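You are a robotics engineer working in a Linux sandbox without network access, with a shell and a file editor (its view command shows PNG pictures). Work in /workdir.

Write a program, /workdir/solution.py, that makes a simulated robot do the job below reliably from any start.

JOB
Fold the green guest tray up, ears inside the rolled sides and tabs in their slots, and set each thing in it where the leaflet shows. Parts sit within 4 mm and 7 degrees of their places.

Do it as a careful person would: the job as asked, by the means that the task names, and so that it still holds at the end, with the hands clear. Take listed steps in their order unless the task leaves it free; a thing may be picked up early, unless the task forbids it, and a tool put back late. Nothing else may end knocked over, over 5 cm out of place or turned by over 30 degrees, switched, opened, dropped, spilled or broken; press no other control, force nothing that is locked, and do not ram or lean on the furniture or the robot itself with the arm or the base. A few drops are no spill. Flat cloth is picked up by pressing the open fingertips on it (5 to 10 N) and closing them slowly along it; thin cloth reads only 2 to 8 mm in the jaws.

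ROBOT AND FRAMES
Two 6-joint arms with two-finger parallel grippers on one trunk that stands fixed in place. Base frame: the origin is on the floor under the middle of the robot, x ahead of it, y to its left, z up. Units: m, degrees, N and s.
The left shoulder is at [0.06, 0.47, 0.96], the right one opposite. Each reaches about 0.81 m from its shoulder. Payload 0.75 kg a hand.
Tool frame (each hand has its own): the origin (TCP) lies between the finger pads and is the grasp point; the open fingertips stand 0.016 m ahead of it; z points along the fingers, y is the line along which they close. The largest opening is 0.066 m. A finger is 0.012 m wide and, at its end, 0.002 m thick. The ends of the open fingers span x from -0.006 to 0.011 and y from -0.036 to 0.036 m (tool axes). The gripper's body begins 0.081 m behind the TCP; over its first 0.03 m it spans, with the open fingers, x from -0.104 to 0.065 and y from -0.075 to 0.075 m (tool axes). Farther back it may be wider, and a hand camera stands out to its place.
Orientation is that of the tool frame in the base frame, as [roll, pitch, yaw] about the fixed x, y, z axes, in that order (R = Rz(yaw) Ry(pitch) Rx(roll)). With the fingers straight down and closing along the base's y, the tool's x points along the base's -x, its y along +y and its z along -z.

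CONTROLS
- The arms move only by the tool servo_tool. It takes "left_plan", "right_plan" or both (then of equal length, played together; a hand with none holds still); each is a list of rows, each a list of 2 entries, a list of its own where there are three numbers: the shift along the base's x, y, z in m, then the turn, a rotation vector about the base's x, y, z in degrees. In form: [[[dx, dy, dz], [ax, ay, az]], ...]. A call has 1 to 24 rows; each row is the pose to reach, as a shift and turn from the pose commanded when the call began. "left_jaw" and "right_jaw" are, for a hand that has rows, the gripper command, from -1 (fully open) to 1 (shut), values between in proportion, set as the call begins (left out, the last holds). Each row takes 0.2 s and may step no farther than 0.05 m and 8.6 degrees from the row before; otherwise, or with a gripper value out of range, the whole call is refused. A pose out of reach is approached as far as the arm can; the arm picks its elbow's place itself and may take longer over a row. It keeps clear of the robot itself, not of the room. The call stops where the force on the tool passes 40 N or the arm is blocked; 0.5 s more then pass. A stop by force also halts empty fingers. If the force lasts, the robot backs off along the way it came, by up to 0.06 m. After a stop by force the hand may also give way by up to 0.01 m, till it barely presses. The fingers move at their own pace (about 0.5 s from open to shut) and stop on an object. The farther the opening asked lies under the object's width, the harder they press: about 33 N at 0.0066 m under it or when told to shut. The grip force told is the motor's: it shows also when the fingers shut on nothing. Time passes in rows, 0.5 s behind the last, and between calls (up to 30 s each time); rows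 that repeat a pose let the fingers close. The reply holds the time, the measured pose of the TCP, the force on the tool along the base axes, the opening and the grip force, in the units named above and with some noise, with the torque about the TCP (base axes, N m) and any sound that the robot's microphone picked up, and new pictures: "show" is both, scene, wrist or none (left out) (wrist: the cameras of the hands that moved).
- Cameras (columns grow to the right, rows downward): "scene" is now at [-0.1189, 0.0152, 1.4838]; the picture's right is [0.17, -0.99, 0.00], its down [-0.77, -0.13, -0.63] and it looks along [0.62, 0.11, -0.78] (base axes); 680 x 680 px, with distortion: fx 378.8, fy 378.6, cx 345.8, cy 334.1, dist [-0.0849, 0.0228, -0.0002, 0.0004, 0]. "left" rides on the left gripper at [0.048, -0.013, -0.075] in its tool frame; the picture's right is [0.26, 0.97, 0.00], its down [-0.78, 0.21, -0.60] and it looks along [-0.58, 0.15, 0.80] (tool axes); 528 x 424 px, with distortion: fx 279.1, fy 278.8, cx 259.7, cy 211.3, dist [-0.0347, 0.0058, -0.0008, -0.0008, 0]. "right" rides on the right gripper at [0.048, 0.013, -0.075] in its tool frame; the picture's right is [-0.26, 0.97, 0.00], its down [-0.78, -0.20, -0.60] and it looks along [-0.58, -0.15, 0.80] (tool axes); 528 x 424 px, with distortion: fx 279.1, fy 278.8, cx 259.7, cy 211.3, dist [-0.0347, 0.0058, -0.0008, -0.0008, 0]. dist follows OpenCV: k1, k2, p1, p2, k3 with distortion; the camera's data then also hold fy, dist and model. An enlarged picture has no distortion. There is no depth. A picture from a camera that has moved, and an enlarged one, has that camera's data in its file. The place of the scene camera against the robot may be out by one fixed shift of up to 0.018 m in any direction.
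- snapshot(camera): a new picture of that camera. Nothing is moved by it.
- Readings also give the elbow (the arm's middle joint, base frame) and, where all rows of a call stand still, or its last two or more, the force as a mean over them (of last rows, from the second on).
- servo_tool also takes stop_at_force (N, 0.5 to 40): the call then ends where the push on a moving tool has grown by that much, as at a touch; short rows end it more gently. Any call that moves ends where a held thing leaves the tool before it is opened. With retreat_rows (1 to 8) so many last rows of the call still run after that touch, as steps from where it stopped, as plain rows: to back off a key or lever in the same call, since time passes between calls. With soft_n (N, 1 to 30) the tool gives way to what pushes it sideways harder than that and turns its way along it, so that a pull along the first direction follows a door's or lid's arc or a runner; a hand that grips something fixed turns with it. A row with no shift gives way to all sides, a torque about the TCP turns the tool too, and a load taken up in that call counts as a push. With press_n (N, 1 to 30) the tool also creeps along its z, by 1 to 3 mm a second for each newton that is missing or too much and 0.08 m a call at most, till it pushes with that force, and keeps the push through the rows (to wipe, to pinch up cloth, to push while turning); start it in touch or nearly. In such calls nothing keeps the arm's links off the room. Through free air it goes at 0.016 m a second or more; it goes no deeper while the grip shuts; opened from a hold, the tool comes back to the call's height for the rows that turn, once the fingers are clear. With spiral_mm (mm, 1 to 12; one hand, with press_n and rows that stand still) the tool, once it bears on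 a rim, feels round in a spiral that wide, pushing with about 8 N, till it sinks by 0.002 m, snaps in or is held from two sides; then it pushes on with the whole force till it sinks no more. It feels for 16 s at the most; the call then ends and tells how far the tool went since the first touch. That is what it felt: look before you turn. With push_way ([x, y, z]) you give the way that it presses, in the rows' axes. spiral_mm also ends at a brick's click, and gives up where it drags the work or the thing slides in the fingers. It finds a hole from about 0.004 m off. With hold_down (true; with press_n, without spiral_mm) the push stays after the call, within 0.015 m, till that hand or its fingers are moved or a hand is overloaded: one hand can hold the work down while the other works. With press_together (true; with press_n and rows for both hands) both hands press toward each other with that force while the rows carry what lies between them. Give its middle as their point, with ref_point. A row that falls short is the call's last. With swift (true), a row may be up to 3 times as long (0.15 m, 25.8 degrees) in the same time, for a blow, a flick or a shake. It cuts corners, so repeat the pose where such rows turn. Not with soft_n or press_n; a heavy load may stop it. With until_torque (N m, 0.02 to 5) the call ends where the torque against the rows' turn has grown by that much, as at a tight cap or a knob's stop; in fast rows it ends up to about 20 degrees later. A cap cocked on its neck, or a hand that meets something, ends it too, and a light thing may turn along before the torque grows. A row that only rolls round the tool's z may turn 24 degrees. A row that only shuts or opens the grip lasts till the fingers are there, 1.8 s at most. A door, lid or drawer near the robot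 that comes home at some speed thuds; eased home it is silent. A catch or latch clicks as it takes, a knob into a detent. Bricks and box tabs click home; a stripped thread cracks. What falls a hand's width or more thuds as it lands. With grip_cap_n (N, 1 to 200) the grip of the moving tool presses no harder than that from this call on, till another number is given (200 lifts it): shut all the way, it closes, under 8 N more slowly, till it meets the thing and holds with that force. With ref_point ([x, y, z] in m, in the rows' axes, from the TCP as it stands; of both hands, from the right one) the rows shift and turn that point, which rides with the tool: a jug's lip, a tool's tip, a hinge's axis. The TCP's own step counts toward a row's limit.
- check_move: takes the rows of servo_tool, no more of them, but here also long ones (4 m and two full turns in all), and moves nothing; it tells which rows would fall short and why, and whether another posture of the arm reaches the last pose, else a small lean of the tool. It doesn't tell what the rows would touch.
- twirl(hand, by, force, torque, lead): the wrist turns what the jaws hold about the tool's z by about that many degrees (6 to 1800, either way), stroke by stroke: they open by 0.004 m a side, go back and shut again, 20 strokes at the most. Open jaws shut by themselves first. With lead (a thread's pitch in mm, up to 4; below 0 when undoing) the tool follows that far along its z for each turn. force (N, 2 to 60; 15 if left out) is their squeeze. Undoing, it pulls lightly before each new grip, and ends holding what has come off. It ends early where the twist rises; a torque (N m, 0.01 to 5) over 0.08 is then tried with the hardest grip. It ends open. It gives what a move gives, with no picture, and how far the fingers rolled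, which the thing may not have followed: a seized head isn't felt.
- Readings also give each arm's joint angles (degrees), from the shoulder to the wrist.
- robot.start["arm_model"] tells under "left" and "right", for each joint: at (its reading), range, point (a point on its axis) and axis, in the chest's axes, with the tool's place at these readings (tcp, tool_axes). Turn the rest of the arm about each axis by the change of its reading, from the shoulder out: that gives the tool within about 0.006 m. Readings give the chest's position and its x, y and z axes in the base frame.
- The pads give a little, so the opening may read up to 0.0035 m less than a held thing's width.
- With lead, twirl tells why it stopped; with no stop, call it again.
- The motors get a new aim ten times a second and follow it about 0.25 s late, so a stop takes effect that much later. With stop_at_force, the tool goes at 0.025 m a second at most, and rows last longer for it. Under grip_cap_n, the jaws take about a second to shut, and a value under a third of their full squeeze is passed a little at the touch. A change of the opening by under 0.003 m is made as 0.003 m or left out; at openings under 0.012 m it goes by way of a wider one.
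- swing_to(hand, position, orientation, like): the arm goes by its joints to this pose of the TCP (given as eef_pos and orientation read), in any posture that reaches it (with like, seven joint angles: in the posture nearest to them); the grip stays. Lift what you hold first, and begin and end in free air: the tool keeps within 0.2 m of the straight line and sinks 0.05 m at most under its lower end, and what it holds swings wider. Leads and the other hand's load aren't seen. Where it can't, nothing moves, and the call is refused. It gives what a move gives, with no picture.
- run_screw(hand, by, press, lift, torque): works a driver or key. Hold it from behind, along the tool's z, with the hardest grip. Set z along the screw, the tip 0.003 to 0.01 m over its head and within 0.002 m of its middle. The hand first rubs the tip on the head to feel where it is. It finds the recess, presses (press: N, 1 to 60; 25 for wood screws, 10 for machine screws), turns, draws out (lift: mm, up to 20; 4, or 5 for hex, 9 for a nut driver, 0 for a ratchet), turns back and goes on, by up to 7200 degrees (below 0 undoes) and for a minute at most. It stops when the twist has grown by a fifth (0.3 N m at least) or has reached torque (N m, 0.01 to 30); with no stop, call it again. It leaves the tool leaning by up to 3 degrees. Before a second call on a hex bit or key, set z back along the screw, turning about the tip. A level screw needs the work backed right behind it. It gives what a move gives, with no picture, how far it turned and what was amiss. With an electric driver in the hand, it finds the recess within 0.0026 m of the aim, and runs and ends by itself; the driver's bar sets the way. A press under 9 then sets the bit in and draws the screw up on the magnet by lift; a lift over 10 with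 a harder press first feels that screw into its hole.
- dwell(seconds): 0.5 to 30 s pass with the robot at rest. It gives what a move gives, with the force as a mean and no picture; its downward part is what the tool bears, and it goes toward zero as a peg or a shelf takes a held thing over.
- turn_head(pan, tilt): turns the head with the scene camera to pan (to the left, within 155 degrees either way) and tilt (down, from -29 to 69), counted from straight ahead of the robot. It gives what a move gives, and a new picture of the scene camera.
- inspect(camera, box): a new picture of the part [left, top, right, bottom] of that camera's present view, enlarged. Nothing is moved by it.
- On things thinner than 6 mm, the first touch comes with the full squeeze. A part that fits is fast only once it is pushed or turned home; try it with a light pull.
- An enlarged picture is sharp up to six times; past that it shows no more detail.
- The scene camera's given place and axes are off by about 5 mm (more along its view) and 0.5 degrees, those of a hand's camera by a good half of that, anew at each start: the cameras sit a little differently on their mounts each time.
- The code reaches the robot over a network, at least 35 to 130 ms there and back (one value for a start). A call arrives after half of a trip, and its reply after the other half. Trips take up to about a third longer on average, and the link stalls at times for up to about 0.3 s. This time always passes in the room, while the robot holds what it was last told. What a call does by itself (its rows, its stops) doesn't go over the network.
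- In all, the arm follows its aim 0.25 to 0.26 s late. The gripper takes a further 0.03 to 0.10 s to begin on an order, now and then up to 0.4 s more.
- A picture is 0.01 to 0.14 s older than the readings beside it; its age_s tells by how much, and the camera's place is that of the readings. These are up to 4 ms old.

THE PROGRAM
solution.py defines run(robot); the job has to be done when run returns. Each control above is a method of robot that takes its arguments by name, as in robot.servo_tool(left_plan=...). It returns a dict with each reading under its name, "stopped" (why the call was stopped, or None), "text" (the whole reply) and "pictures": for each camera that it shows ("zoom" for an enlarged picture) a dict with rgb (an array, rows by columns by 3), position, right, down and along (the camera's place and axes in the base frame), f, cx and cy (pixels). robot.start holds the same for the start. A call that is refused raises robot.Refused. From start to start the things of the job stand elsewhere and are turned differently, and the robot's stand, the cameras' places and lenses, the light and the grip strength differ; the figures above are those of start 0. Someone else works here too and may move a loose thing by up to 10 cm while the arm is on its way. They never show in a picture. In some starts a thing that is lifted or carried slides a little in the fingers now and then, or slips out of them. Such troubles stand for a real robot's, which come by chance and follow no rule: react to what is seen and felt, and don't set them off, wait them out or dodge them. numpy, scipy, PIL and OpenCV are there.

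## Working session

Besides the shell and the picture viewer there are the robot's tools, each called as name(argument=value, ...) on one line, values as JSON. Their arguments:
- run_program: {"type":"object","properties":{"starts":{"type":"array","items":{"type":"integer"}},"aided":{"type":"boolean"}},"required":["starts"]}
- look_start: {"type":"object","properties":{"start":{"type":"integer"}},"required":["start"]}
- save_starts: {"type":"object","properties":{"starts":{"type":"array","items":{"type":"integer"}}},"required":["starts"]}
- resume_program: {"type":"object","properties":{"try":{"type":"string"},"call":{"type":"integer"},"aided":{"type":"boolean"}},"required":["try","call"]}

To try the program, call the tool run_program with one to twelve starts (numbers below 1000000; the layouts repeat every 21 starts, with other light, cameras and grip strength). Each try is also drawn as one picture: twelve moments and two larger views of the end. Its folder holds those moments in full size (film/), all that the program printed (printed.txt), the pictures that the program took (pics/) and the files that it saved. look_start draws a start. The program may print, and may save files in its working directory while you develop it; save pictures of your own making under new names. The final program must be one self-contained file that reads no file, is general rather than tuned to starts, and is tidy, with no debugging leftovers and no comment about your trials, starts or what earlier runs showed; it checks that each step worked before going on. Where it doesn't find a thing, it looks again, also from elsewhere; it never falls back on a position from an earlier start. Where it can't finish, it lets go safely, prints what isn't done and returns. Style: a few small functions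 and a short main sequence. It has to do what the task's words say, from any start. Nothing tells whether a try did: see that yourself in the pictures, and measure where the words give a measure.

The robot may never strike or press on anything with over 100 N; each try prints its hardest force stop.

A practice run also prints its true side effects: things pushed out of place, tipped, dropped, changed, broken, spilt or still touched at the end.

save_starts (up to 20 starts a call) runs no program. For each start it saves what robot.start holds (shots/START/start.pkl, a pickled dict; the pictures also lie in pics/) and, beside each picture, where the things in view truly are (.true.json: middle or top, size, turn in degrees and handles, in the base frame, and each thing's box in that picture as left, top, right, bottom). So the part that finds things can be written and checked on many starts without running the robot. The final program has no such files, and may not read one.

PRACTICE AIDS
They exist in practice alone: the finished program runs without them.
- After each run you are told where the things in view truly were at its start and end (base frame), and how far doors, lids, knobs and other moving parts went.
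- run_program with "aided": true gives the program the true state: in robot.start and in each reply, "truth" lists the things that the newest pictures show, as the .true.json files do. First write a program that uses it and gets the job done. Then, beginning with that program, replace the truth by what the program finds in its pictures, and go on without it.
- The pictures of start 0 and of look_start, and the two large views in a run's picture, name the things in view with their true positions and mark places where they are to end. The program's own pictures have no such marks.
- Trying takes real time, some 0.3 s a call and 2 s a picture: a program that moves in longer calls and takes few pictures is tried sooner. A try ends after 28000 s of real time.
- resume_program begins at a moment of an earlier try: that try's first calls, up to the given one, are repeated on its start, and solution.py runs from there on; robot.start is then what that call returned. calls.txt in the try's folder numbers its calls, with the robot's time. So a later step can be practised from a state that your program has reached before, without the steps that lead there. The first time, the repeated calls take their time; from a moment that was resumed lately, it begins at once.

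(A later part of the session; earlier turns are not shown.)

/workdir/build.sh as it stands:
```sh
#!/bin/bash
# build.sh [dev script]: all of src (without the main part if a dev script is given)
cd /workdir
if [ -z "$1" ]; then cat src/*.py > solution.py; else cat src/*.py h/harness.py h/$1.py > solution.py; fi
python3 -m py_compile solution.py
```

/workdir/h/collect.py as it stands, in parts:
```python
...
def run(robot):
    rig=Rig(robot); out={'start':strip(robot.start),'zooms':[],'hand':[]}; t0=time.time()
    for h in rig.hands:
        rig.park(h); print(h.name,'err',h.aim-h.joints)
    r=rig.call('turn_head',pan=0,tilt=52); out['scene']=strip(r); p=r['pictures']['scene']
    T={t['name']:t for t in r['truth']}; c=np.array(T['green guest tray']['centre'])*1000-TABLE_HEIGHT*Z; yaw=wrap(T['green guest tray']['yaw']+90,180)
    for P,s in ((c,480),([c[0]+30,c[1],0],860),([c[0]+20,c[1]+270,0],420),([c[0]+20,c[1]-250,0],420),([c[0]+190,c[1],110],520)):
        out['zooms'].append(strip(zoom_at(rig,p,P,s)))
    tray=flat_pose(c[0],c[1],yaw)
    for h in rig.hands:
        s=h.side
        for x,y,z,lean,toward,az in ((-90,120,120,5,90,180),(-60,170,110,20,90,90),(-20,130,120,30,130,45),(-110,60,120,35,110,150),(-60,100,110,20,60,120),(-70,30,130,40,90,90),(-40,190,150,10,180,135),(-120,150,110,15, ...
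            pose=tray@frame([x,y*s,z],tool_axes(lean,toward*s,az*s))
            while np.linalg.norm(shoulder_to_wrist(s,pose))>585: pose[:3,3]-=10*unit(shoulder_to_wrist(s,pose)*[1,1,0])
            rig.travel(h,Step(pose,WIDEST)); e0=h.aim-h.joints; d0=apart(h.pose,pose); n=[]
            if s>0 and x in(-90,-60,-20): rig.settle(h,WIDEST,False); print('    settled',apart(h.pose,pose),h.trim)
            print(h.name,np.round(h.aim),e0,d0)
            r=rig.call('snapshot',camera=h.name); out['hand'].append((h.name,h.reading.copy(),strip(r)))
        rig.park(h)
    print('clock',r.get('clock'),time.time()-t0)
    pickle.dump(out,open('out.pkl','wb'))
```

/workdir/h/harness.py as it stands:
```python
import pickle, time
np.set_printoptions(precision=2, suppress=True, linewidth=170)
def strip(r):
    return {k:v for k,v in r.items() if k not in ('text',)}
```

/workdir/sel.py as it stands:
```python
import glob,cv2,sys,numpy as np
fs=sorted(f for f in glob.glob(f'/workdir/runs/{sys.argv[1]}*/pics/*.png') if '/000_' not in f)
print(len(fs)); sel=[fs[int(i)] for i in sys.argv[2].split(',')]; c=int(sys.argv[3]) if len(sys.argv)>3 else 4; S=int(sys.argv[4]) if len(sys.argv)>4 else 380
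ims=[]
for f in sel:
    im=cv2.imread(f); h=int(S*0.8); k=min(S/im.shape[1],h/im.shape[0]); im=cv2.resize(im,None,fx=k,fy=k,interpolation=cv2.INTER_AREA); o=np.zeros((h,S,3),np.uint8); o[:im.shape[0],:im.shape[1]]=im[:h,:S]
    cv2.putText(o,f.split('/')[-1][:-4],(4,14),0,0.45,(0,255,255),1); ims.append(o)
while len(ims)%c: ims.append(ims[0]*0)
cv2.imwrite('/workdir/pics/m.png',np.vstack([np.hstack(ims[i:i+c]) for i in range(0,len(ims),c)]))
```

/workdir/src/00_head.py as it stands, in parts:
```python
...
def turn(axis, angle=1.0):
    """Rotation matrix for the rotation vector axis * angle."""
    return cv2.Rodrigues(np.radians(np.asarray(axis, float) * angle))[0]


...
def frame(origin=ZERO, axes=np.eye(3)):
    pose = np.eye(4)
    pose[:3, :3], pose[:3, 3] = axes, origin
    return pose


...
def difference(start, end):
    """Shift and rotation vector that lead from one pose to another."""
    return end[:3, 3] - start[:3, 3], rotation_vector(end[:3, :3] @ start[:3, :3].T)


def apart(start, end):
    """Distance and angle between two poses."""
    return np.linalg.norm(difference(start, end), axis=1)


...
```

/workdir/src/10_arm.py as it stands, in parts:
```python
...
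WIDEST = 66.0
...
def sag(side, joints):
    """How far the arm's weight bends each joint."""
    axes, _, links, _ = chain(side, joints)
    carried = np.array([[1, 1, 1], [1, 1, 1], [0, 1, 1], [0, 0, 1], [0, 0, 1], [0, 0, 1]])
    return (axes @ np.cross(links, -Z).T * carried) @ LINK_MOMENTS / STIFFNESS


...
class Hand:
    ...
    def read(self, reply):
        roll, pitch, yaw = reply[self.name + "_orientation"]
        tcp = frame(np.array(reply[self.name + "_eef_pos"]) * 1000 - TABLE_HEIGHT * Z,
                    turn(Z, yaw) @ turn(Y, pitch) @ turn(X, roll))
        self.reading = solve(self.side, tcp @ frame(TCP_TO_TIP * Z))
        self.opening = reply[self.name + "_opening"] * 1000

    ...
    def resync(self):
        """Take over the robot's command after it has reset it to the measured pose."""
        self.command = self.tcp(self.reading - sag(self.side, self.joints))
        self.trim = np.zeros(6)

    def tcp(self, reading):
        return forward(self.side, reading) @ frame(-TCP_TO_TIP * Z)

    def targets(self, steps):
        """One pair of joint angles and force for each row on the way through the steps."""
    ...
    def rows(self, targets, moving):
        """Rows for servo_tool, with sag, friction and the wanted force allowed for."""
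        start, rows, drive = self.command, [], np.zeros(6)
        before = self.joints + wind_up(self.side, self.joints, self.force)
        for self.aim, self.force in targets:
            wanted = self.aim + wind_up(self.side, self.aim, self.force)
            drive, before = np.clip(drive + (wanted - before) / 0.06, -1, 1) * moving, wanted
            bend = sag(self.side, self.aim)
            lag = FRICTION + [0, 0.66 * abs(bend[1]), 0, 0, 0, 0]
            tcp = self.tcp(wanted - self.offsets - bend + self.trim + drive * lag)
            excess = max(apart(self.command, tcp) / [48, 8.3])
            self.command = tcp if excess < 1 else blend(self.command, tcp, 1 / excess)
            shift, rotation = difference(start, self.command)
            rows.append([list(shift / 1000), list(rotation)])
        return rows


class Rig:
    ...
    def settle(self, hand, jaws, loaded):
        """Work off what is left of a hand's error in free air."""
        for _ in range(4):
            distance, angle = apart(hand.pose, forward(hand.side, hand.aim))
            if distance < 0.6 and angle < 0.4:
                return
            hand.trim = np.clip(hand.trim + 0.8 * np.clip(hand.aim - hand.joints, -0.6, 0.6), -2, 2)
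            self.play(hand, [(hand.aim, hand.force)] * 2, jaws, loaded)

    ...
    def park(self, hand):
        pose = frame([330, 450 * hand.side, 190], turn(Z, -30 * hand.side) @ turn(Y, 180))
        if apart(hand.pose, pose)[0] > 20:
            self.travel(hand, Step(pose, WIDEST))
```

run_program(starts=[0,6,13], aided=true)

```text
start 0: the program ran to its end; ended at 128 s after 67 calls; force stops 0; side effects: none; picture: runs/043_start0/film.png
truly, at the start (base frame, m): green guest tray middle [0.501, 0.098, 0.741], turned -87.0 degrees; mouthwash middle [0.408, -0.202, 0.776], turned 123.0 degrees; hand lotion middle [0.691, 0.339, 0.776], turned 162.0 degrees; guest soap middle [0.435, 0.325, 0.751], turned -99.0 degrees; cotton pad box middle [0.506, -0.201, 0.752], turned -158.0 degrees; lip balm tin middle [0.567, 0.317, 0.75], turned -67.0 degrees; green guest tray left front ear middle [0.419, 0.221, 0.741], turned to -0.0 degrees (shut 90.0, open 0.0); green guest tray left inner wall middle [0.492, 0.271, 0.741], turned to -0.0 degrees (shut 90.0, open 0.0); green guest tray left wall top middle [0.493, 0.248, 0.741], turned to -0.0 degrees (shut 90.0, open 0.0); green guest tray left outer wall middle [0.495, 0.225, 0.741], turned to 0.0 degrees (shut 90.0, open 0.0); small trim ring middle [0.422, 0.419, 0.754], turned -90.0 degrees; green guest tray left back ear middle [0.57, 0.229, 0.741], turned to 0.0 degrees (shut 90.0, open 0.0); green guest tray front wall middle [0.424, 0.094, 0.741], turned to -0.0 degrees (shut 90.0, open 0.0); small flush button middle [0.422, 0.492, 0.761], turned -90.0 degrees; cover plate middle [0.546, 0.481, 0.767], turned -90.0 degrees; green guest tray right front ear middle [0.433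, -0.033, 0.741], turned to 0.0 degrees (shut 90.0, open 0.0)
truly, at the end (base frame, m): green guest tray middle [0.501, 0.098, 0.741], turned -87.0 degrees; mouthwash middle [0.408, -0.202, 0.776], turned 123.0 degrees; hand lotion middle [0.691, 0.339, 0.776], turned 162.0 degrees; guest soap middle [0.435, 0.325, 0.751], turned -99.0 degrees; cotton pad box middle [0.506, -0.201, 0.752], turned -158.0 degrees; lip balm tin middle [0.567, 0.317, 0.75], turned -67.0 degrees; small flush button middle [0.422, 0.492, 0.761], turned -90.0 degrees; small trim ring middle [0.422, 0.419, 0.754], turned -90.0 degrees; large flush button middle [0.422, 0.565, 0.761], turned -90.0 degrees; cover plate middle [0.546, 0.481, 0.767], turned -90.0 degrees; green guest tray left inner wall middle [0.492, 0.271, 0.741], turned to -0.0 degrees (shut 90.0, open 0.0); green guest tray left front ear middle [0.419, 0.221, 0.741], turned to -0.0 degrees (shut 90.0, open 0.0); green guest tray left wall top middle [0.493, 0.248, 0.741], turned to -0.0 degrees (shut 90.0, open 0.0); green guest tray left outer wall middle [0.495, 0.225, 0.741], turned to 0.0 degrees (shut 90.0, open 0.0); back plate middle [0.522, 0.715, 0.769], turned -90.0 degrees; green guest tray left back ear middle [0.57, 0.229, 0.741], turned to 0.0 degrees (shut 90.0, open 0.0)
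truly, parts that move: green guest tray left front ear turns from 90 (shut) to 0 (open) degrees: -0 at the start, -0 to -0 on the way, -0 at the end; green guest tray left inner wall turns from 90 (shut) to 0 (open) degrees: -0 at the start, -0 to -0 on the way, -0 at the end; green guest tray left wall top turns from 90 (shut) to 0 (open) degrees: -0 at the start, -0 to -0 on the way, -0 at the end; green guest tray left outer wall turns from 90 (shut) to 0 (open) degrees: 0 at the start, 0 to 0 on the way, 0 at the end; green guest tray left back ear turns from 90 (shut) to 0 (open) degrees: 0 at the start, 0 to 0 on the way, 0 at the end; green guest tray front wall turns from 90 (shut) to 0 (open) degrees: -0 at the start, -0 to -0 on the way, -0 at the end; green guest tray right front ear turns from 90 (shut) to 0 (open) degrees: 0 at the start, 0 to 0 on the way, 0 at the end; green guest tray back wall turns from 90 (shut) to 0 (open) degrees: -0 at the start, -0 to -0 on the way, -0 at the end
left err [ 0.39 -0.54  0.2  -0.28  0.02  0.8 ]
right err [-0.2  -0.35  0.03  0.49  0.31 -0.4 ]
    settled [1.21 0.25] [ 0.07 -0.36  0.24 -0.09 -0.04  0.03]
left [-35.  31.  89.  -5.  58. -35.] [ 0.08 -0.23 -0.12  0.22  0.1  -0.14] [2.69 0.32]
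    settled [0.31 0.14] [ 0.15 -0.26 -0.23 -0.25  0.78  0.33]
left [-20.  29.  97. -25.  49.  83.] [ 0.01  0.14 -0.27 -0.3   0.59  0.17] [1.43 0.54]
    settled [0.54 0.28] [ 0.06 -0.12 -0.48  0.23  1.06 -0.15]
left [-26.  28. 100. -25.  26. 126.] [-0.12  0.17 -0.31  1.27  0.35 -1.43] [0.89 0.55]
left [-36.  24. 108. -47.  24.  31.] [-0.12 -0.33  0.58 -0.21 -1.1   0.2 ] [1.66 0.87]
    settled [0.34 0.2 ] [ 0.05 -0.19 -0.03 -0.47  0.32  0.39]
left [-27.  40.  79. -22.  63.  40.] [-0.02 -0.06  0.31 -0.58 -0.68  0.41] [1.93 0.66]
left [-30.  35.  91. -52.  43.  93.] [ 0.05  0.08 -0.16  0.23  0.24 -0.33] [0.33 0.25]
left [-28.  25.  91.   6.  55.  11.] [ 0.11  0.05 -0.21 -0.04 -0.07 -0.14] [1.76 0.36]
left [-30.  33.  89. -13.  68. -47.] [-0.   -0.25  0.5   0.74 -0.38 -0.61] [3.26 0.82]
left [-18.  31.  94. -30.  46. 109.] [-0.05  0.07 -0.09  0.64  0.16 -0.61] [1.38 0.49]
left [-44.  19. 106.  20.  34. -52.] [-0.15 -0.18  0.14  0.89 -0.49 -1.18] [2.28 0.81]
right [50. 58. 41.  4. 77. 46.] [-0.21 -0.48  0.33  0.06 -0.21  0.07] [3.57 0.47]
right [ 39.  49.  63.  19.  58. -62.] [-0.19 -0.04 -0.32  0.59  0.76 -0.3 ] [2.37 0.65]
right [ 44.  48.  65.   7.  38. -99.] [-0.09 -0.21 -0.5   0.34  0.93  0.24] [3.94 0.63]
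right [52. 46. 71. 23. 32.  3.] [-0.09 -0.35  0.09  0.47  0.25 -0.34] [2.98 0.31]
right [ 43.  66.  31.  20.  80. -22.] [-0.12 -0.25 -0.05  0.66  0.54 -0.12] [3.95 0.69]
right [ 46.  59.  48.  37.  50. -65.] [-0.03 -0.06 -0.36  0.34  0.78 -0.12] [3.39 0.6 ]
right [45. 50. 51. -7. 72. -1.] [-0.15 -0.34  0.05  0.29  0.27  0.09] [2.92 0.44]
right [46. 57. 45. 13. 84. 61.] [-0.02 -0.61  0.77  0.14 -0.39  0.22] [2.21 0.4 ]
right [ 38.  50.  60.  22.  53. -86.] [-0.14 -0.07 -0.44  0.12  1.05  0.09] [2.8  0.57]
right [ 58.  44.  67. -18.  50.  54.] [-0.03 -0.63  0.64 -0.16 -0.52  0.06] [3.04 0.51]
clock None 56.9922297000885

start 6: the program ran to its end; ended at 130 s after 67 calls; force stops 0; side effects: none; picture: runs/043_start6/film.png
truly, at the start (base frame, m): green guest tray middle [0.401, -0.031, 0.741], turned -100.0 degrees; mouthwash middle [0.418, -0.287, 0.776], turned 80.0 degrees; hand lotion middle [0.544, 0.204, 0.776], turned 80.0 degrees; guest soap middle [0.332, 0.22, 0.751], turned -89.0 degrees; cotton pad box middle [0.313, -0.269, 0.752], turned 47.0 degrees; lip balm tin middle [0.272, 0.233, 0.75], turned 176.0 degrees; green guest tray right outer wall middle [0.38, -0.156, 0.741], turned to 0.0 degrees (shut 90.0, open 0.0); green guest tray right wall top middle [0.376, -0.179, 0.741], turned to -0.0 degrees (shut 90.0, open 0.0); green guest tray right inner wall middle [0.372, -0.202, 0.741], turned to -0.0 degrees (shut 90.0, open 0.0); green guest tray right back ear middle [0.454, -0.169, 0.741], turned to 0.0 degrees (shut 90.0, open 0.0); green guest tray left inner wall middle [0.43, 0.14, 0.741], turned to -0.0 degrees (shut 90.0, open 0.0); green guest tray left wall top middle [0.427, 0.117, 0.741], turned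 to -0.0 degrees (shut 90.0, open 0.0); green guest tray right front ear middle [0.305, -0.144, 0.741], turned to 0.0 degrees (shut 90.0, open 0.0); green guest tray left front ear middle [0.348, 0.107, 0.741], turned to -0.0 degrees (shut 90.0, open 0.0); green guest tray left outer wall middle [0.423, 0.094, 0.741], turned to 0.0 degrees (shut 90.0, open 0.0); guest tray leaflet middle [0.592, -0.045, 0.888], turned -90.0 degrees
truly, at the end (base frame, m): green guest tray middle [0.401, -0.031, 0.741], turned -100.0 degrees; mouthwash middle [0.418, -0.287, 0.776], turned 80.0 degrees; hand lotion middle [0.544, 0.204, 0.776], turned 80.0 degrees; guest soap middle [0.332, 0.22, 0.751], turned -89.0 degrees; cotton pad box middle [0.313, -0.269, 0.752], turned 47.0 degrees; lip balm tin middle [0.272, 0.233, 0.75], turned 176.0 degrees; large flush button middle [0.322, 0.465, 0.761], turned -90.0 degrees; small flush button middle [0.322, 0.392, 0.761], turned -90.0 degrees; cover plate middle [0.446, 0.381, 0.767], turned -90.0 degrees; small trim ring middle [0.322, 0.319, 0.754], turned -90.0 degrees; back plate middle [0.422, 0.615, 0.769], turned -90.0 degrees; flush plate leaflet middle [0.584, 0.545, 0.897], turned -90.0 degrees; flush plate board middle [0.452, 0.605, 0.749], turned -90.0 degrees; green guest tray right inner wall middle [0.372, -0.202, 0.741], turned to -0.0 degrees (shut 90.0, open 0.0); green guest tray right wall top middle [0.376, -0.179, 0.741], turned to -0.0 degrees (shut 90.0, open 0.0); green guest tray right outer wall middle [0.38, -0.156, 0.741], turned to 0.0 degrees (shut 90.0, open 0.0)
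truly, parts that move: green guest tray right outer wall turns from 90 (shut) to 0 (open) degrees: 0 at the start, 0 to 0 on the way, 0 at the end; green guest tray right wall top turns from 90 (shut) to 0 (open) degrees: -0 at the start, -0 to -0 on the way, -0 at the end; green guest tray right inner wall turns from 90 (shut) to 0 (open) degrees: -0 at the start, -0 to -0 on the way, -0 at the end; green guest tray right back ear turns from 90 (shut) to 0 (open) degrees: 0 at the start, 0 to 0 on the way, 0 at the end; green guest tray left inner wall turns from 90 (shut) to 0 (open) degrees: -0 at the start, -0 to -0 on the way, -0 at the end; green guest tray left wall top turns from 90 (shut) to 0 (open) degrees: -0 at the start, -0 to -0 on the way, -0 at the end; green guest tray right front ear turns from 90 (shut) to 0 (open) degrees: 0 at the start, 0 to 0 on the way, 0 at the end; green guest tray left front ear turns from 90 (shut) to 0 (open) degrees: -0 at the start, -0 to -0 on the way, -0 at the end
left err [ 0.22 -0.23 -0.29 -0.69  0.61  0.2 ]
right err [-0.26 -0.19  0.15  0.54  0.17 -0.37]
    settled [0.38 0.25] [-0.02 -0.06 -0.23 -0.02  0.06  0.07]
left [-52.  35.  81.  -4.  60. -40.] [-0.02 -0.07 -0.29 -0.02  0.08  0.08] [2.51 0.3 ]
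    settled [0.49 0.22] [ 0.14 -0.03 -0.53 -0.15  0.54  0.14]
left [-38.  32.  92. -24.  49.  77.] [ 0.19  0.03 -0.38 -0.17  0.81  0.09] [1.58 0.49]
    settled [1.62 0.41] [ 0.06 -0.02 -0.59  0.09  0.97 -0.17]
left [-44.  31.  95. -19.  26. 116.] [-0.2   0.14 -0.23  0.52  0.53 -0.65] [1.95 0.51]
left [-54.  28. 102. -41.  23.  20.] [ 0.13 -0.11  0.44 -0.85 -0.84  1.38] [2.05 0.78]
    settled [1.36 0.15] [ 0.14 -0.09 -0.46 -0.24  0.46  0.1 ]
left [-44.  44.  72. -22.  65.  35.] [-0.07 -0.15  0.22 -0.53 -0.44  0.23] [2.35 0.59]
left [-47.  39.  85. -50.  42.  87.] [-0.17 -0.08 -0.21  0.69  0.25 -0.72] [1.38 0.35]
left [-45.  29.  85.   7.  58.   6.] [ 0.06  0.11  0.1  -0.07 -0.59  0.27] [1.85 0.43]
left [-47.  37.  83. -13.  69. -51.] [-0.18 -0.48  0.66  0.2  -0.56 -0.3 ] [1.44 0.43]
left [-36.  34.  90. -29.  45. 102.] [ 0.09 -0.03 -0.32  0.45  1.   -0.06] [1.93 0.75]
left [-61.  24.  99.  21.  37. -56.] [-0.23 -0.31  0.49  0.37 -0.57 -0.07] [1.76 0.68]
right [54. 27. 95.  3. 54. 63.] [ 0.04 -0.06 -0.27 -0.58  0.1   0.45] [2.63 0.51]
right [ 41.  18. 114.  22.  35. -56.] [-0.23  0.   -0.23  0.56  0.24 -0.82] [1.76 0.39]
right [ 49.  20. 112. -13.  19. -65.] [-0.41 -0.18 -0.23  3.33  0.6  -3.31] [1.26 0.85]
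right [ 61.  22. 111.  -3.  12.  44.] [ 0.06 -0.24  0.03 -0.7   0.34  0.53] [1.3  0.27]
right [ 44.  31.  94.  24.  50. -21.] [-0.11 -0.24  0.06  0.5   0.24 -0.49] [2.13 0.44]
right [ 50.  28. 102.  55.  23. -77.] [-0.2  -0.24 -0.21  0.15  0.63 -0.29] [3.17 0.47]
right [ 49.  18. 102. -10.  55.  19.] [-0.04 -0.22 -0.2   0.09  0.25  0.03] [2.32 0.23]
right [ 49.  26. 100.  17.  58.  69.] [ 0.06 -0.49  0.24 -0.46  0.04  0.56] [2.36 0.45]
right [ 39.  19. 113.  27.  29. -83.] [-0.18 -0.23 -0.1   0.69  0.45 -0.79] [2.2  0.44]
right [ 68.  21. 103. -30.  46.  87.] [ 0.19 -0.41 -0.11 -0.18  0.22  0.19] [3.7  0.42]
clock None 58.75145125389099

start 13: the program ran to its end; ended at 130 s after 63 calls; force stops 0; side effects: none; picture: runs/043_start13/film.png
truly, at the start (base frame, m): green guest tray middle [0.446, 0.026, 0.741], turned 92.0 degrees; mouthwash middle [0.43, -0.191, 0.776], turned -98.0 degrees; hand lotion middle [0.634, 0.318, 0.776], turned -48.0 degrees; guest soap middle [0.378, 0.306, 0.751], turned -73.0 degrees; cotton pad box middle [0.346, -0.195, 0.752], turned -174.0 degrees; lip balm tin middle [0.456, 0.304, 0.75], turned -111.0 degrees; green guest tray left back ear middle [0.374, -0.104, 0.741], turned to 0.0 degrees (shut 90.0, open 0.0); green guest tray right back ear middle [0.366, 0.151, 0.741], turned to 0.0 degrees (shut 90.0, open 0.0); green guest tray left outer wall middle [0.45, -0.101, 0.741], turned to 0.0 degrees (shut 90.0, open 0.0); green guest tray right inner wall middle [0.44, 0.199, 0.741], turned to -0.0 degrees (shut 90.0, open 0.0); green guest tray left wall top middle [0.451, -0.124, 0.741], turned to -0.0 degrees (shut 90.0, open 0.0); green guest tray right wall top middle [0.441, 0.176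, 0.741], turned to -0.0 degrees (shut 90.0, open 0.0); green guest tray back wall middle [0.369, 0.023, 0.741], turned to -0.0 degrees (shut 90.0, open 0.0); green guest tray left inner wall middle [0.451, -0.147, 0.741], turned to -0.0 degrees (shut 90.0, open 0.0); green guest tray right outer wall middle [0.442, 0.153, 0.741], turned to 0.0 degrees (shut 90.0, open 0.0); green guest tray right front ear middle [0.517, 0.156, 0.741], turned to 0.0 degrees (shut 90.0, open 0.0)
truly, at the end (base frame, m): green guest tray middle [0.446, 0.026, 0.741], turned 92.0 degrees; mouthwash middle [0.43, -0.191, 0.776], turned -98.0 degrees; hand lotion middle [0.634, 0.318, 0.776], turned -48.0 degrees; guest soap middle [0.378, 0.306, 0.751], turned -73.0 degrees; cotton pad box middle [0.346, -0.195, 0.752], turned -174.0 degrees; lip balm tin middle [0.456, 0.304, 0.75], turned -111.0 degrees; small flush button middle [0.372, 0.492, 0.761], turned -90.0 degrees; small trim ring middle [0.372, 0.419, 0.754], turned -90.0 degrees; large flush button middle [0.372, 0.565, 0.761], turned -90.0 degrees; cover plate middle [0.496, 0.481, 0.767], turned -90.0 degrees; green guest tray right inner wall middle [0.44, 0.199, 0.741], turned to -0.0 degrees (shut 90.0, open 0.0); back plate middle [0.472, 0.715, 0.769], turned -90.0 degrees; flush plate leaflet middle [0.634, 0.645, 0.897], turned -90.0 degrees; green guest tray right wall top middle [0.441, 0.176, 0.741], turned to -0.0 degrees (shut 90.0, open 0.0); flush plate board middle [0.502, 0.705, 0.749], turned -90.0 degrees; green guest tray right back ear middle [0.366, 0.151, 0.741], turned to 0.0 degrees (shut 90.0, open 0.0)
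truly, parts that move: green guest tray left back ear turns from 90 (shut) to 0 (open) degrees: 0 at the start, 0 to 0 on the way, 0 at the end; green guest tray right back ear turns from 90 (shut) to 0 (open) degrees: 0 at the start, 0 to 0 on the way, 0 at the end; green guest tray left outer wall turns from 90 (shut) to 0 (open) degrees: 0 at the start, 0 to 0 on the way, 0 at the end; green guest tray right inner wall turns from 90 (shut) to 0 (open) degrees: -0 at the start, -0 to -0 on the way, -0 at the end; green guest tray left wall top turns from 90 (shut) to 0 (open) degrees: -0 at the start, -0 to -0 on the way, -0 at the end; green guest tray right wall top turns from 90 (shut) to 0 (open) degrees: -0 at the start, -0 to -0 on the way, -0 at the end; green guest tray back wall turns from 90 (shut) to 0 (open) degrees: -0 at the start, -0 to -0 on the way, -0 at the end; green guest tray left inner wall turns from 90 (shut) to 0 (open) degrees: -0 at the start, -0 to -0 on the way, -0 at the end
left err [ 0.1  -0.54  0.12 -0.34  0.24  0.74]
right err [ 0.05 -0.35 -0.14  0.55  0.84 -0.28]
    settled [0.54 0.14] [ 0.03 -0.11 -0.25 -0.04  0.17 -0.12]
left [-47.  32.  87.  -4.  57. -47.] [-0.06 -0.09 -0.32  0.29  0.19 -0.42] [2.61 0.36]
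    settled [0.3  0.22] [ 0.01 -0.14 -0.33 -0.2   0.48 -0.05]
left [-33.  27. 100. -24.  44.  72.] [-0.02 -0.04 -0.11 -0.21  0.38  0.09] [1.44 0.32]
    settled [0.37 0.32] [ 0.01 -0.14 -0.33 -0.2   0.48 -0.05]
left [-39.  27. 102. -12.  22. 104.] [ 0.1   0.13 -0.31 -0.16  0.52  0.23] [0.37 0.32]
left [-50.  25. 106. -35.  18.   9.] [ 0.03 -0.15  0.28 -0.49 -0.43  0.88] [0.79 0.5 ]
    settled [0.49 0.22] [ 0.01 -0.14 -0.33 -0.2   0.48 -0.05]
left [-38.  39.  80. -23.  59.  31.] [ 0.07  0.08 -0.01 -0.14  0.03  0.35] [0.49 0.22]
left [-42.  35.  91. -52.  36.  85.] [-0.04 -0.    0.25 -0.24 -0.35  0.43] [1.1  0.23]
left [-40.  25.  92.   8.  56.  -1.] [ 0.05  0.22 -0.18 -0.03 -0.13  0.29] [1.44 0.24]
left [-42.  32.  90. -15.  65. -57.] [-0.16 -0.19  0.55  0.54 -0.46 -0.48] [2.6  0.59]
left [-31.  28.  98. -29.  40.  98.] [ 0.25  0.17 -0.22 -0.24  0.57  0.45] [0.81 0.45]
left [-58.  22. 101.  25.  39. -67.] [-0.14 -0.05  0.22  0.58 -0.36 -0.15] [0.52 0.61]
right [50. 39. 76.  4. 62. 46.] [-0.09 -0.36 -0.02 -0.19  0.09  0.2 ] [3.34 0.37]
right [ 37.  33.  90.  22.  47. -69.] [-0.15  0.03 -0.44  0.34  0.73 -0.53] [2.05 0.53]
right [  43.   33.   92.   11.   26. -103.] [-0.08 -0.12 -0.47  0.27  1.02  0.27] [2.23 0.71]
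right [53. 31. 97. 31. 21. -6.] [-0.14 -0.29 -0.12  1.1   0.29 -1.35] [3.65 0.62]
right [ 42.  46.  67.  22.  65. -29.] [ 0.02 -0.04 -0.58  0.35  0.64  0.05] [4.19 0.42]
right [ 45.  41.  80.  48.  39. -79.] [-0.12 -0.08 -0.27  0.43  0.6  -0.34] [2.97 0.55]
right [44. 32. 81. -8. 60.  0.] [-0.06 -0.24 -0.2   0.61  0.37 -0.35] [2.89 0.49]
right [45. 39. 78. 14. 70. 57.] [-0.01 -0.44  0.24 -0.14 -0.18  0.28] [2.22 0.44]
right [ 35.  35.  88.  27.  43. -94.] [-0.21  0.08 -0.6   0.2   1.02 -0.3 ] [2.15 0.55]
right [ 59.  29.  92. -23.  41.  62.] [-0.12 -0.47  0.35 -0.08 -0.15  0.09] [2.58 0.31]
clock None 56.660701513290405
```

```bash
cd /workdir && python3 sel.py 043_start6 0,1,2,3,4,5 3 660
```

```text
26
```

View /workdir/pics/m.png

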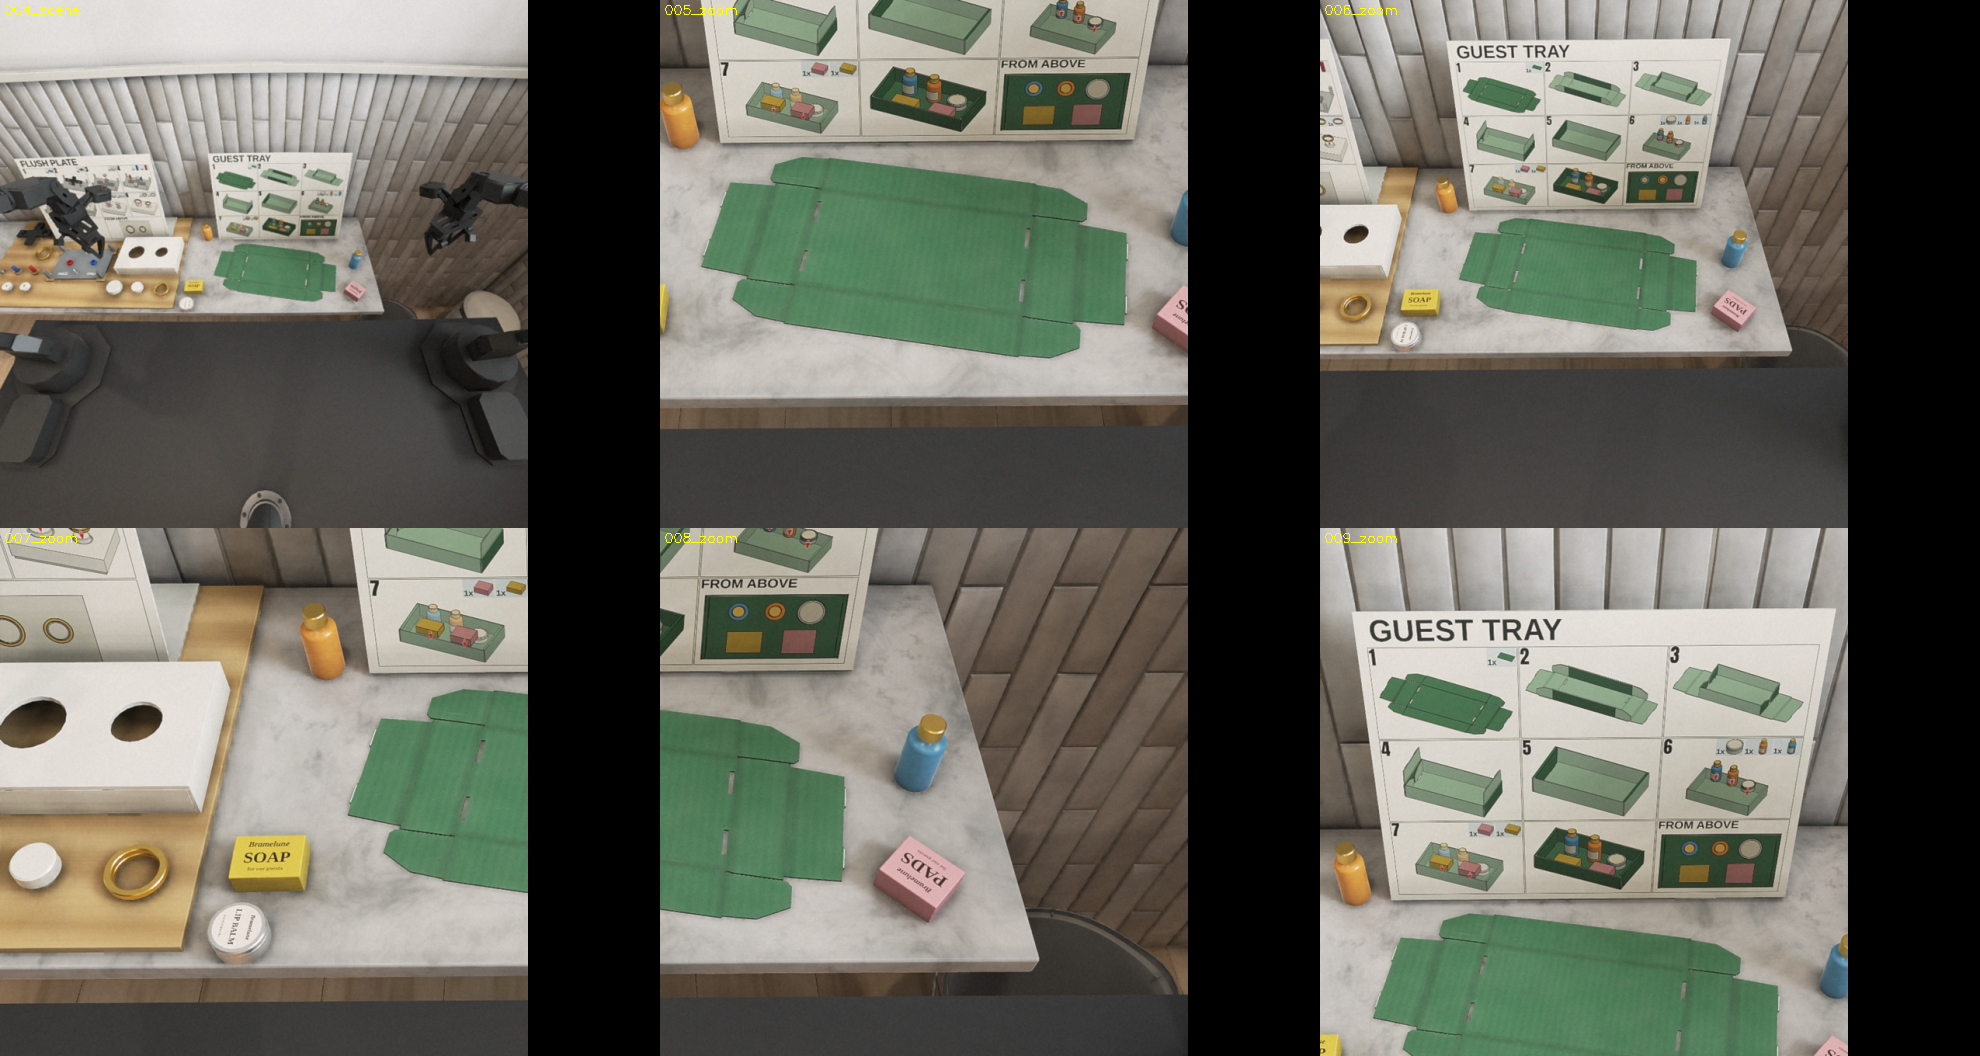

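```bash
cd /workdir && python3 sel.py 043_start0 6,7,8,9,10,11,12,13,14,15,16,17,18,19,20,21,22,23,24,25 5 360
```

```text
26
```

View /workdir/pics/m.png

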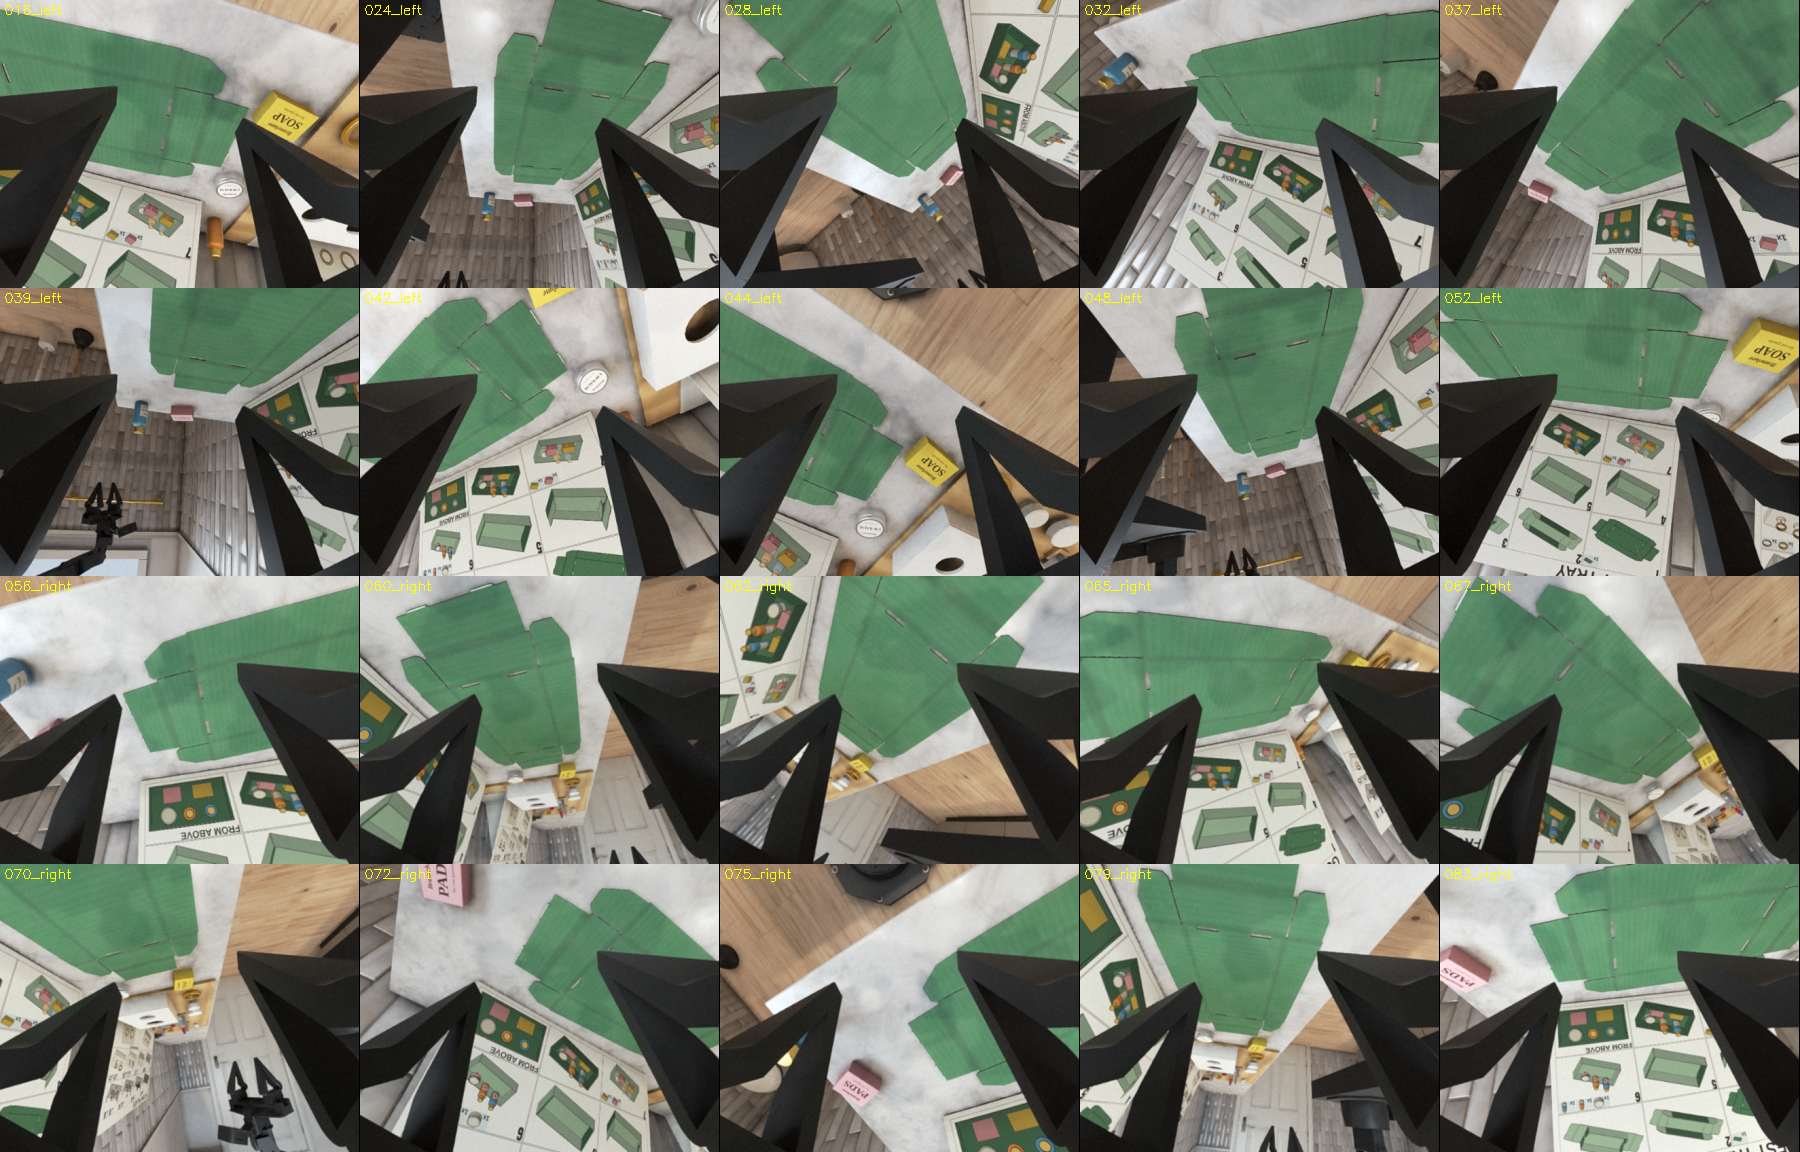

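```bash
cd /workdir && python3 - <<'EOF'
s=open('src/10_arm.py').read()
s=s.replace("""        self.command = self.tcp(self.reading - sag(self.side, self.joints))
        self.trim = np.zeros(6)
""","""        self.command = self.tcp(self.reading - sag(self.side, self.joints))

    def learn(self):
        \"\"\"Put a lasting error down to the robot's command not being where it was thought to be.\"\"\"
        shift, rotation = difference(self.tcp(self.aim - self.offsets), self.tcp(self.reading))
        self.command = frame(self.command[:3, 3] + 0.8 * shift, turn(rotation, 0.8) @ self.command[:3, :3])
""")
s=s.replace("- bend + self.trim + drive","- bend + drive")
s=s.replace("""            hand.trim = np.clip(hand.trim + 0.8 * np.clip(hand.aim - hand.joints, -0.6, 0.6), -2, 2)
""","""            hand.learn()
""")
open('src/10_arm.py','w').write(s)
s=open('h/collect.py').read()
s=s.replace("""            if s>0 and x in(-90,-60,-20): rig.settle(h,WIDEST,False); print('    settled',apart(h.pose,pose),h.trim)
            print(h.name,np.round(h.aim),e0,d0)
""","""            if x in(-90,-60,-20): rig.settle(h,WIDEST,False)
            log.append(np.r_[e0,d0,apart(h.pose,pose)])
""").replace("        rig.park(h); print(h.name,'err',h.aim-h.joints)","        rig.park(h)").replace("t0=time.time()","t0=time.time(); log=out['log']=[]").replace("    print('clock',r.get('clock'),time.time()-t0)\n","")
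open('h/collect.py','w').write(s)
EOF
./build.sh collect
```

```text
(no output)
```

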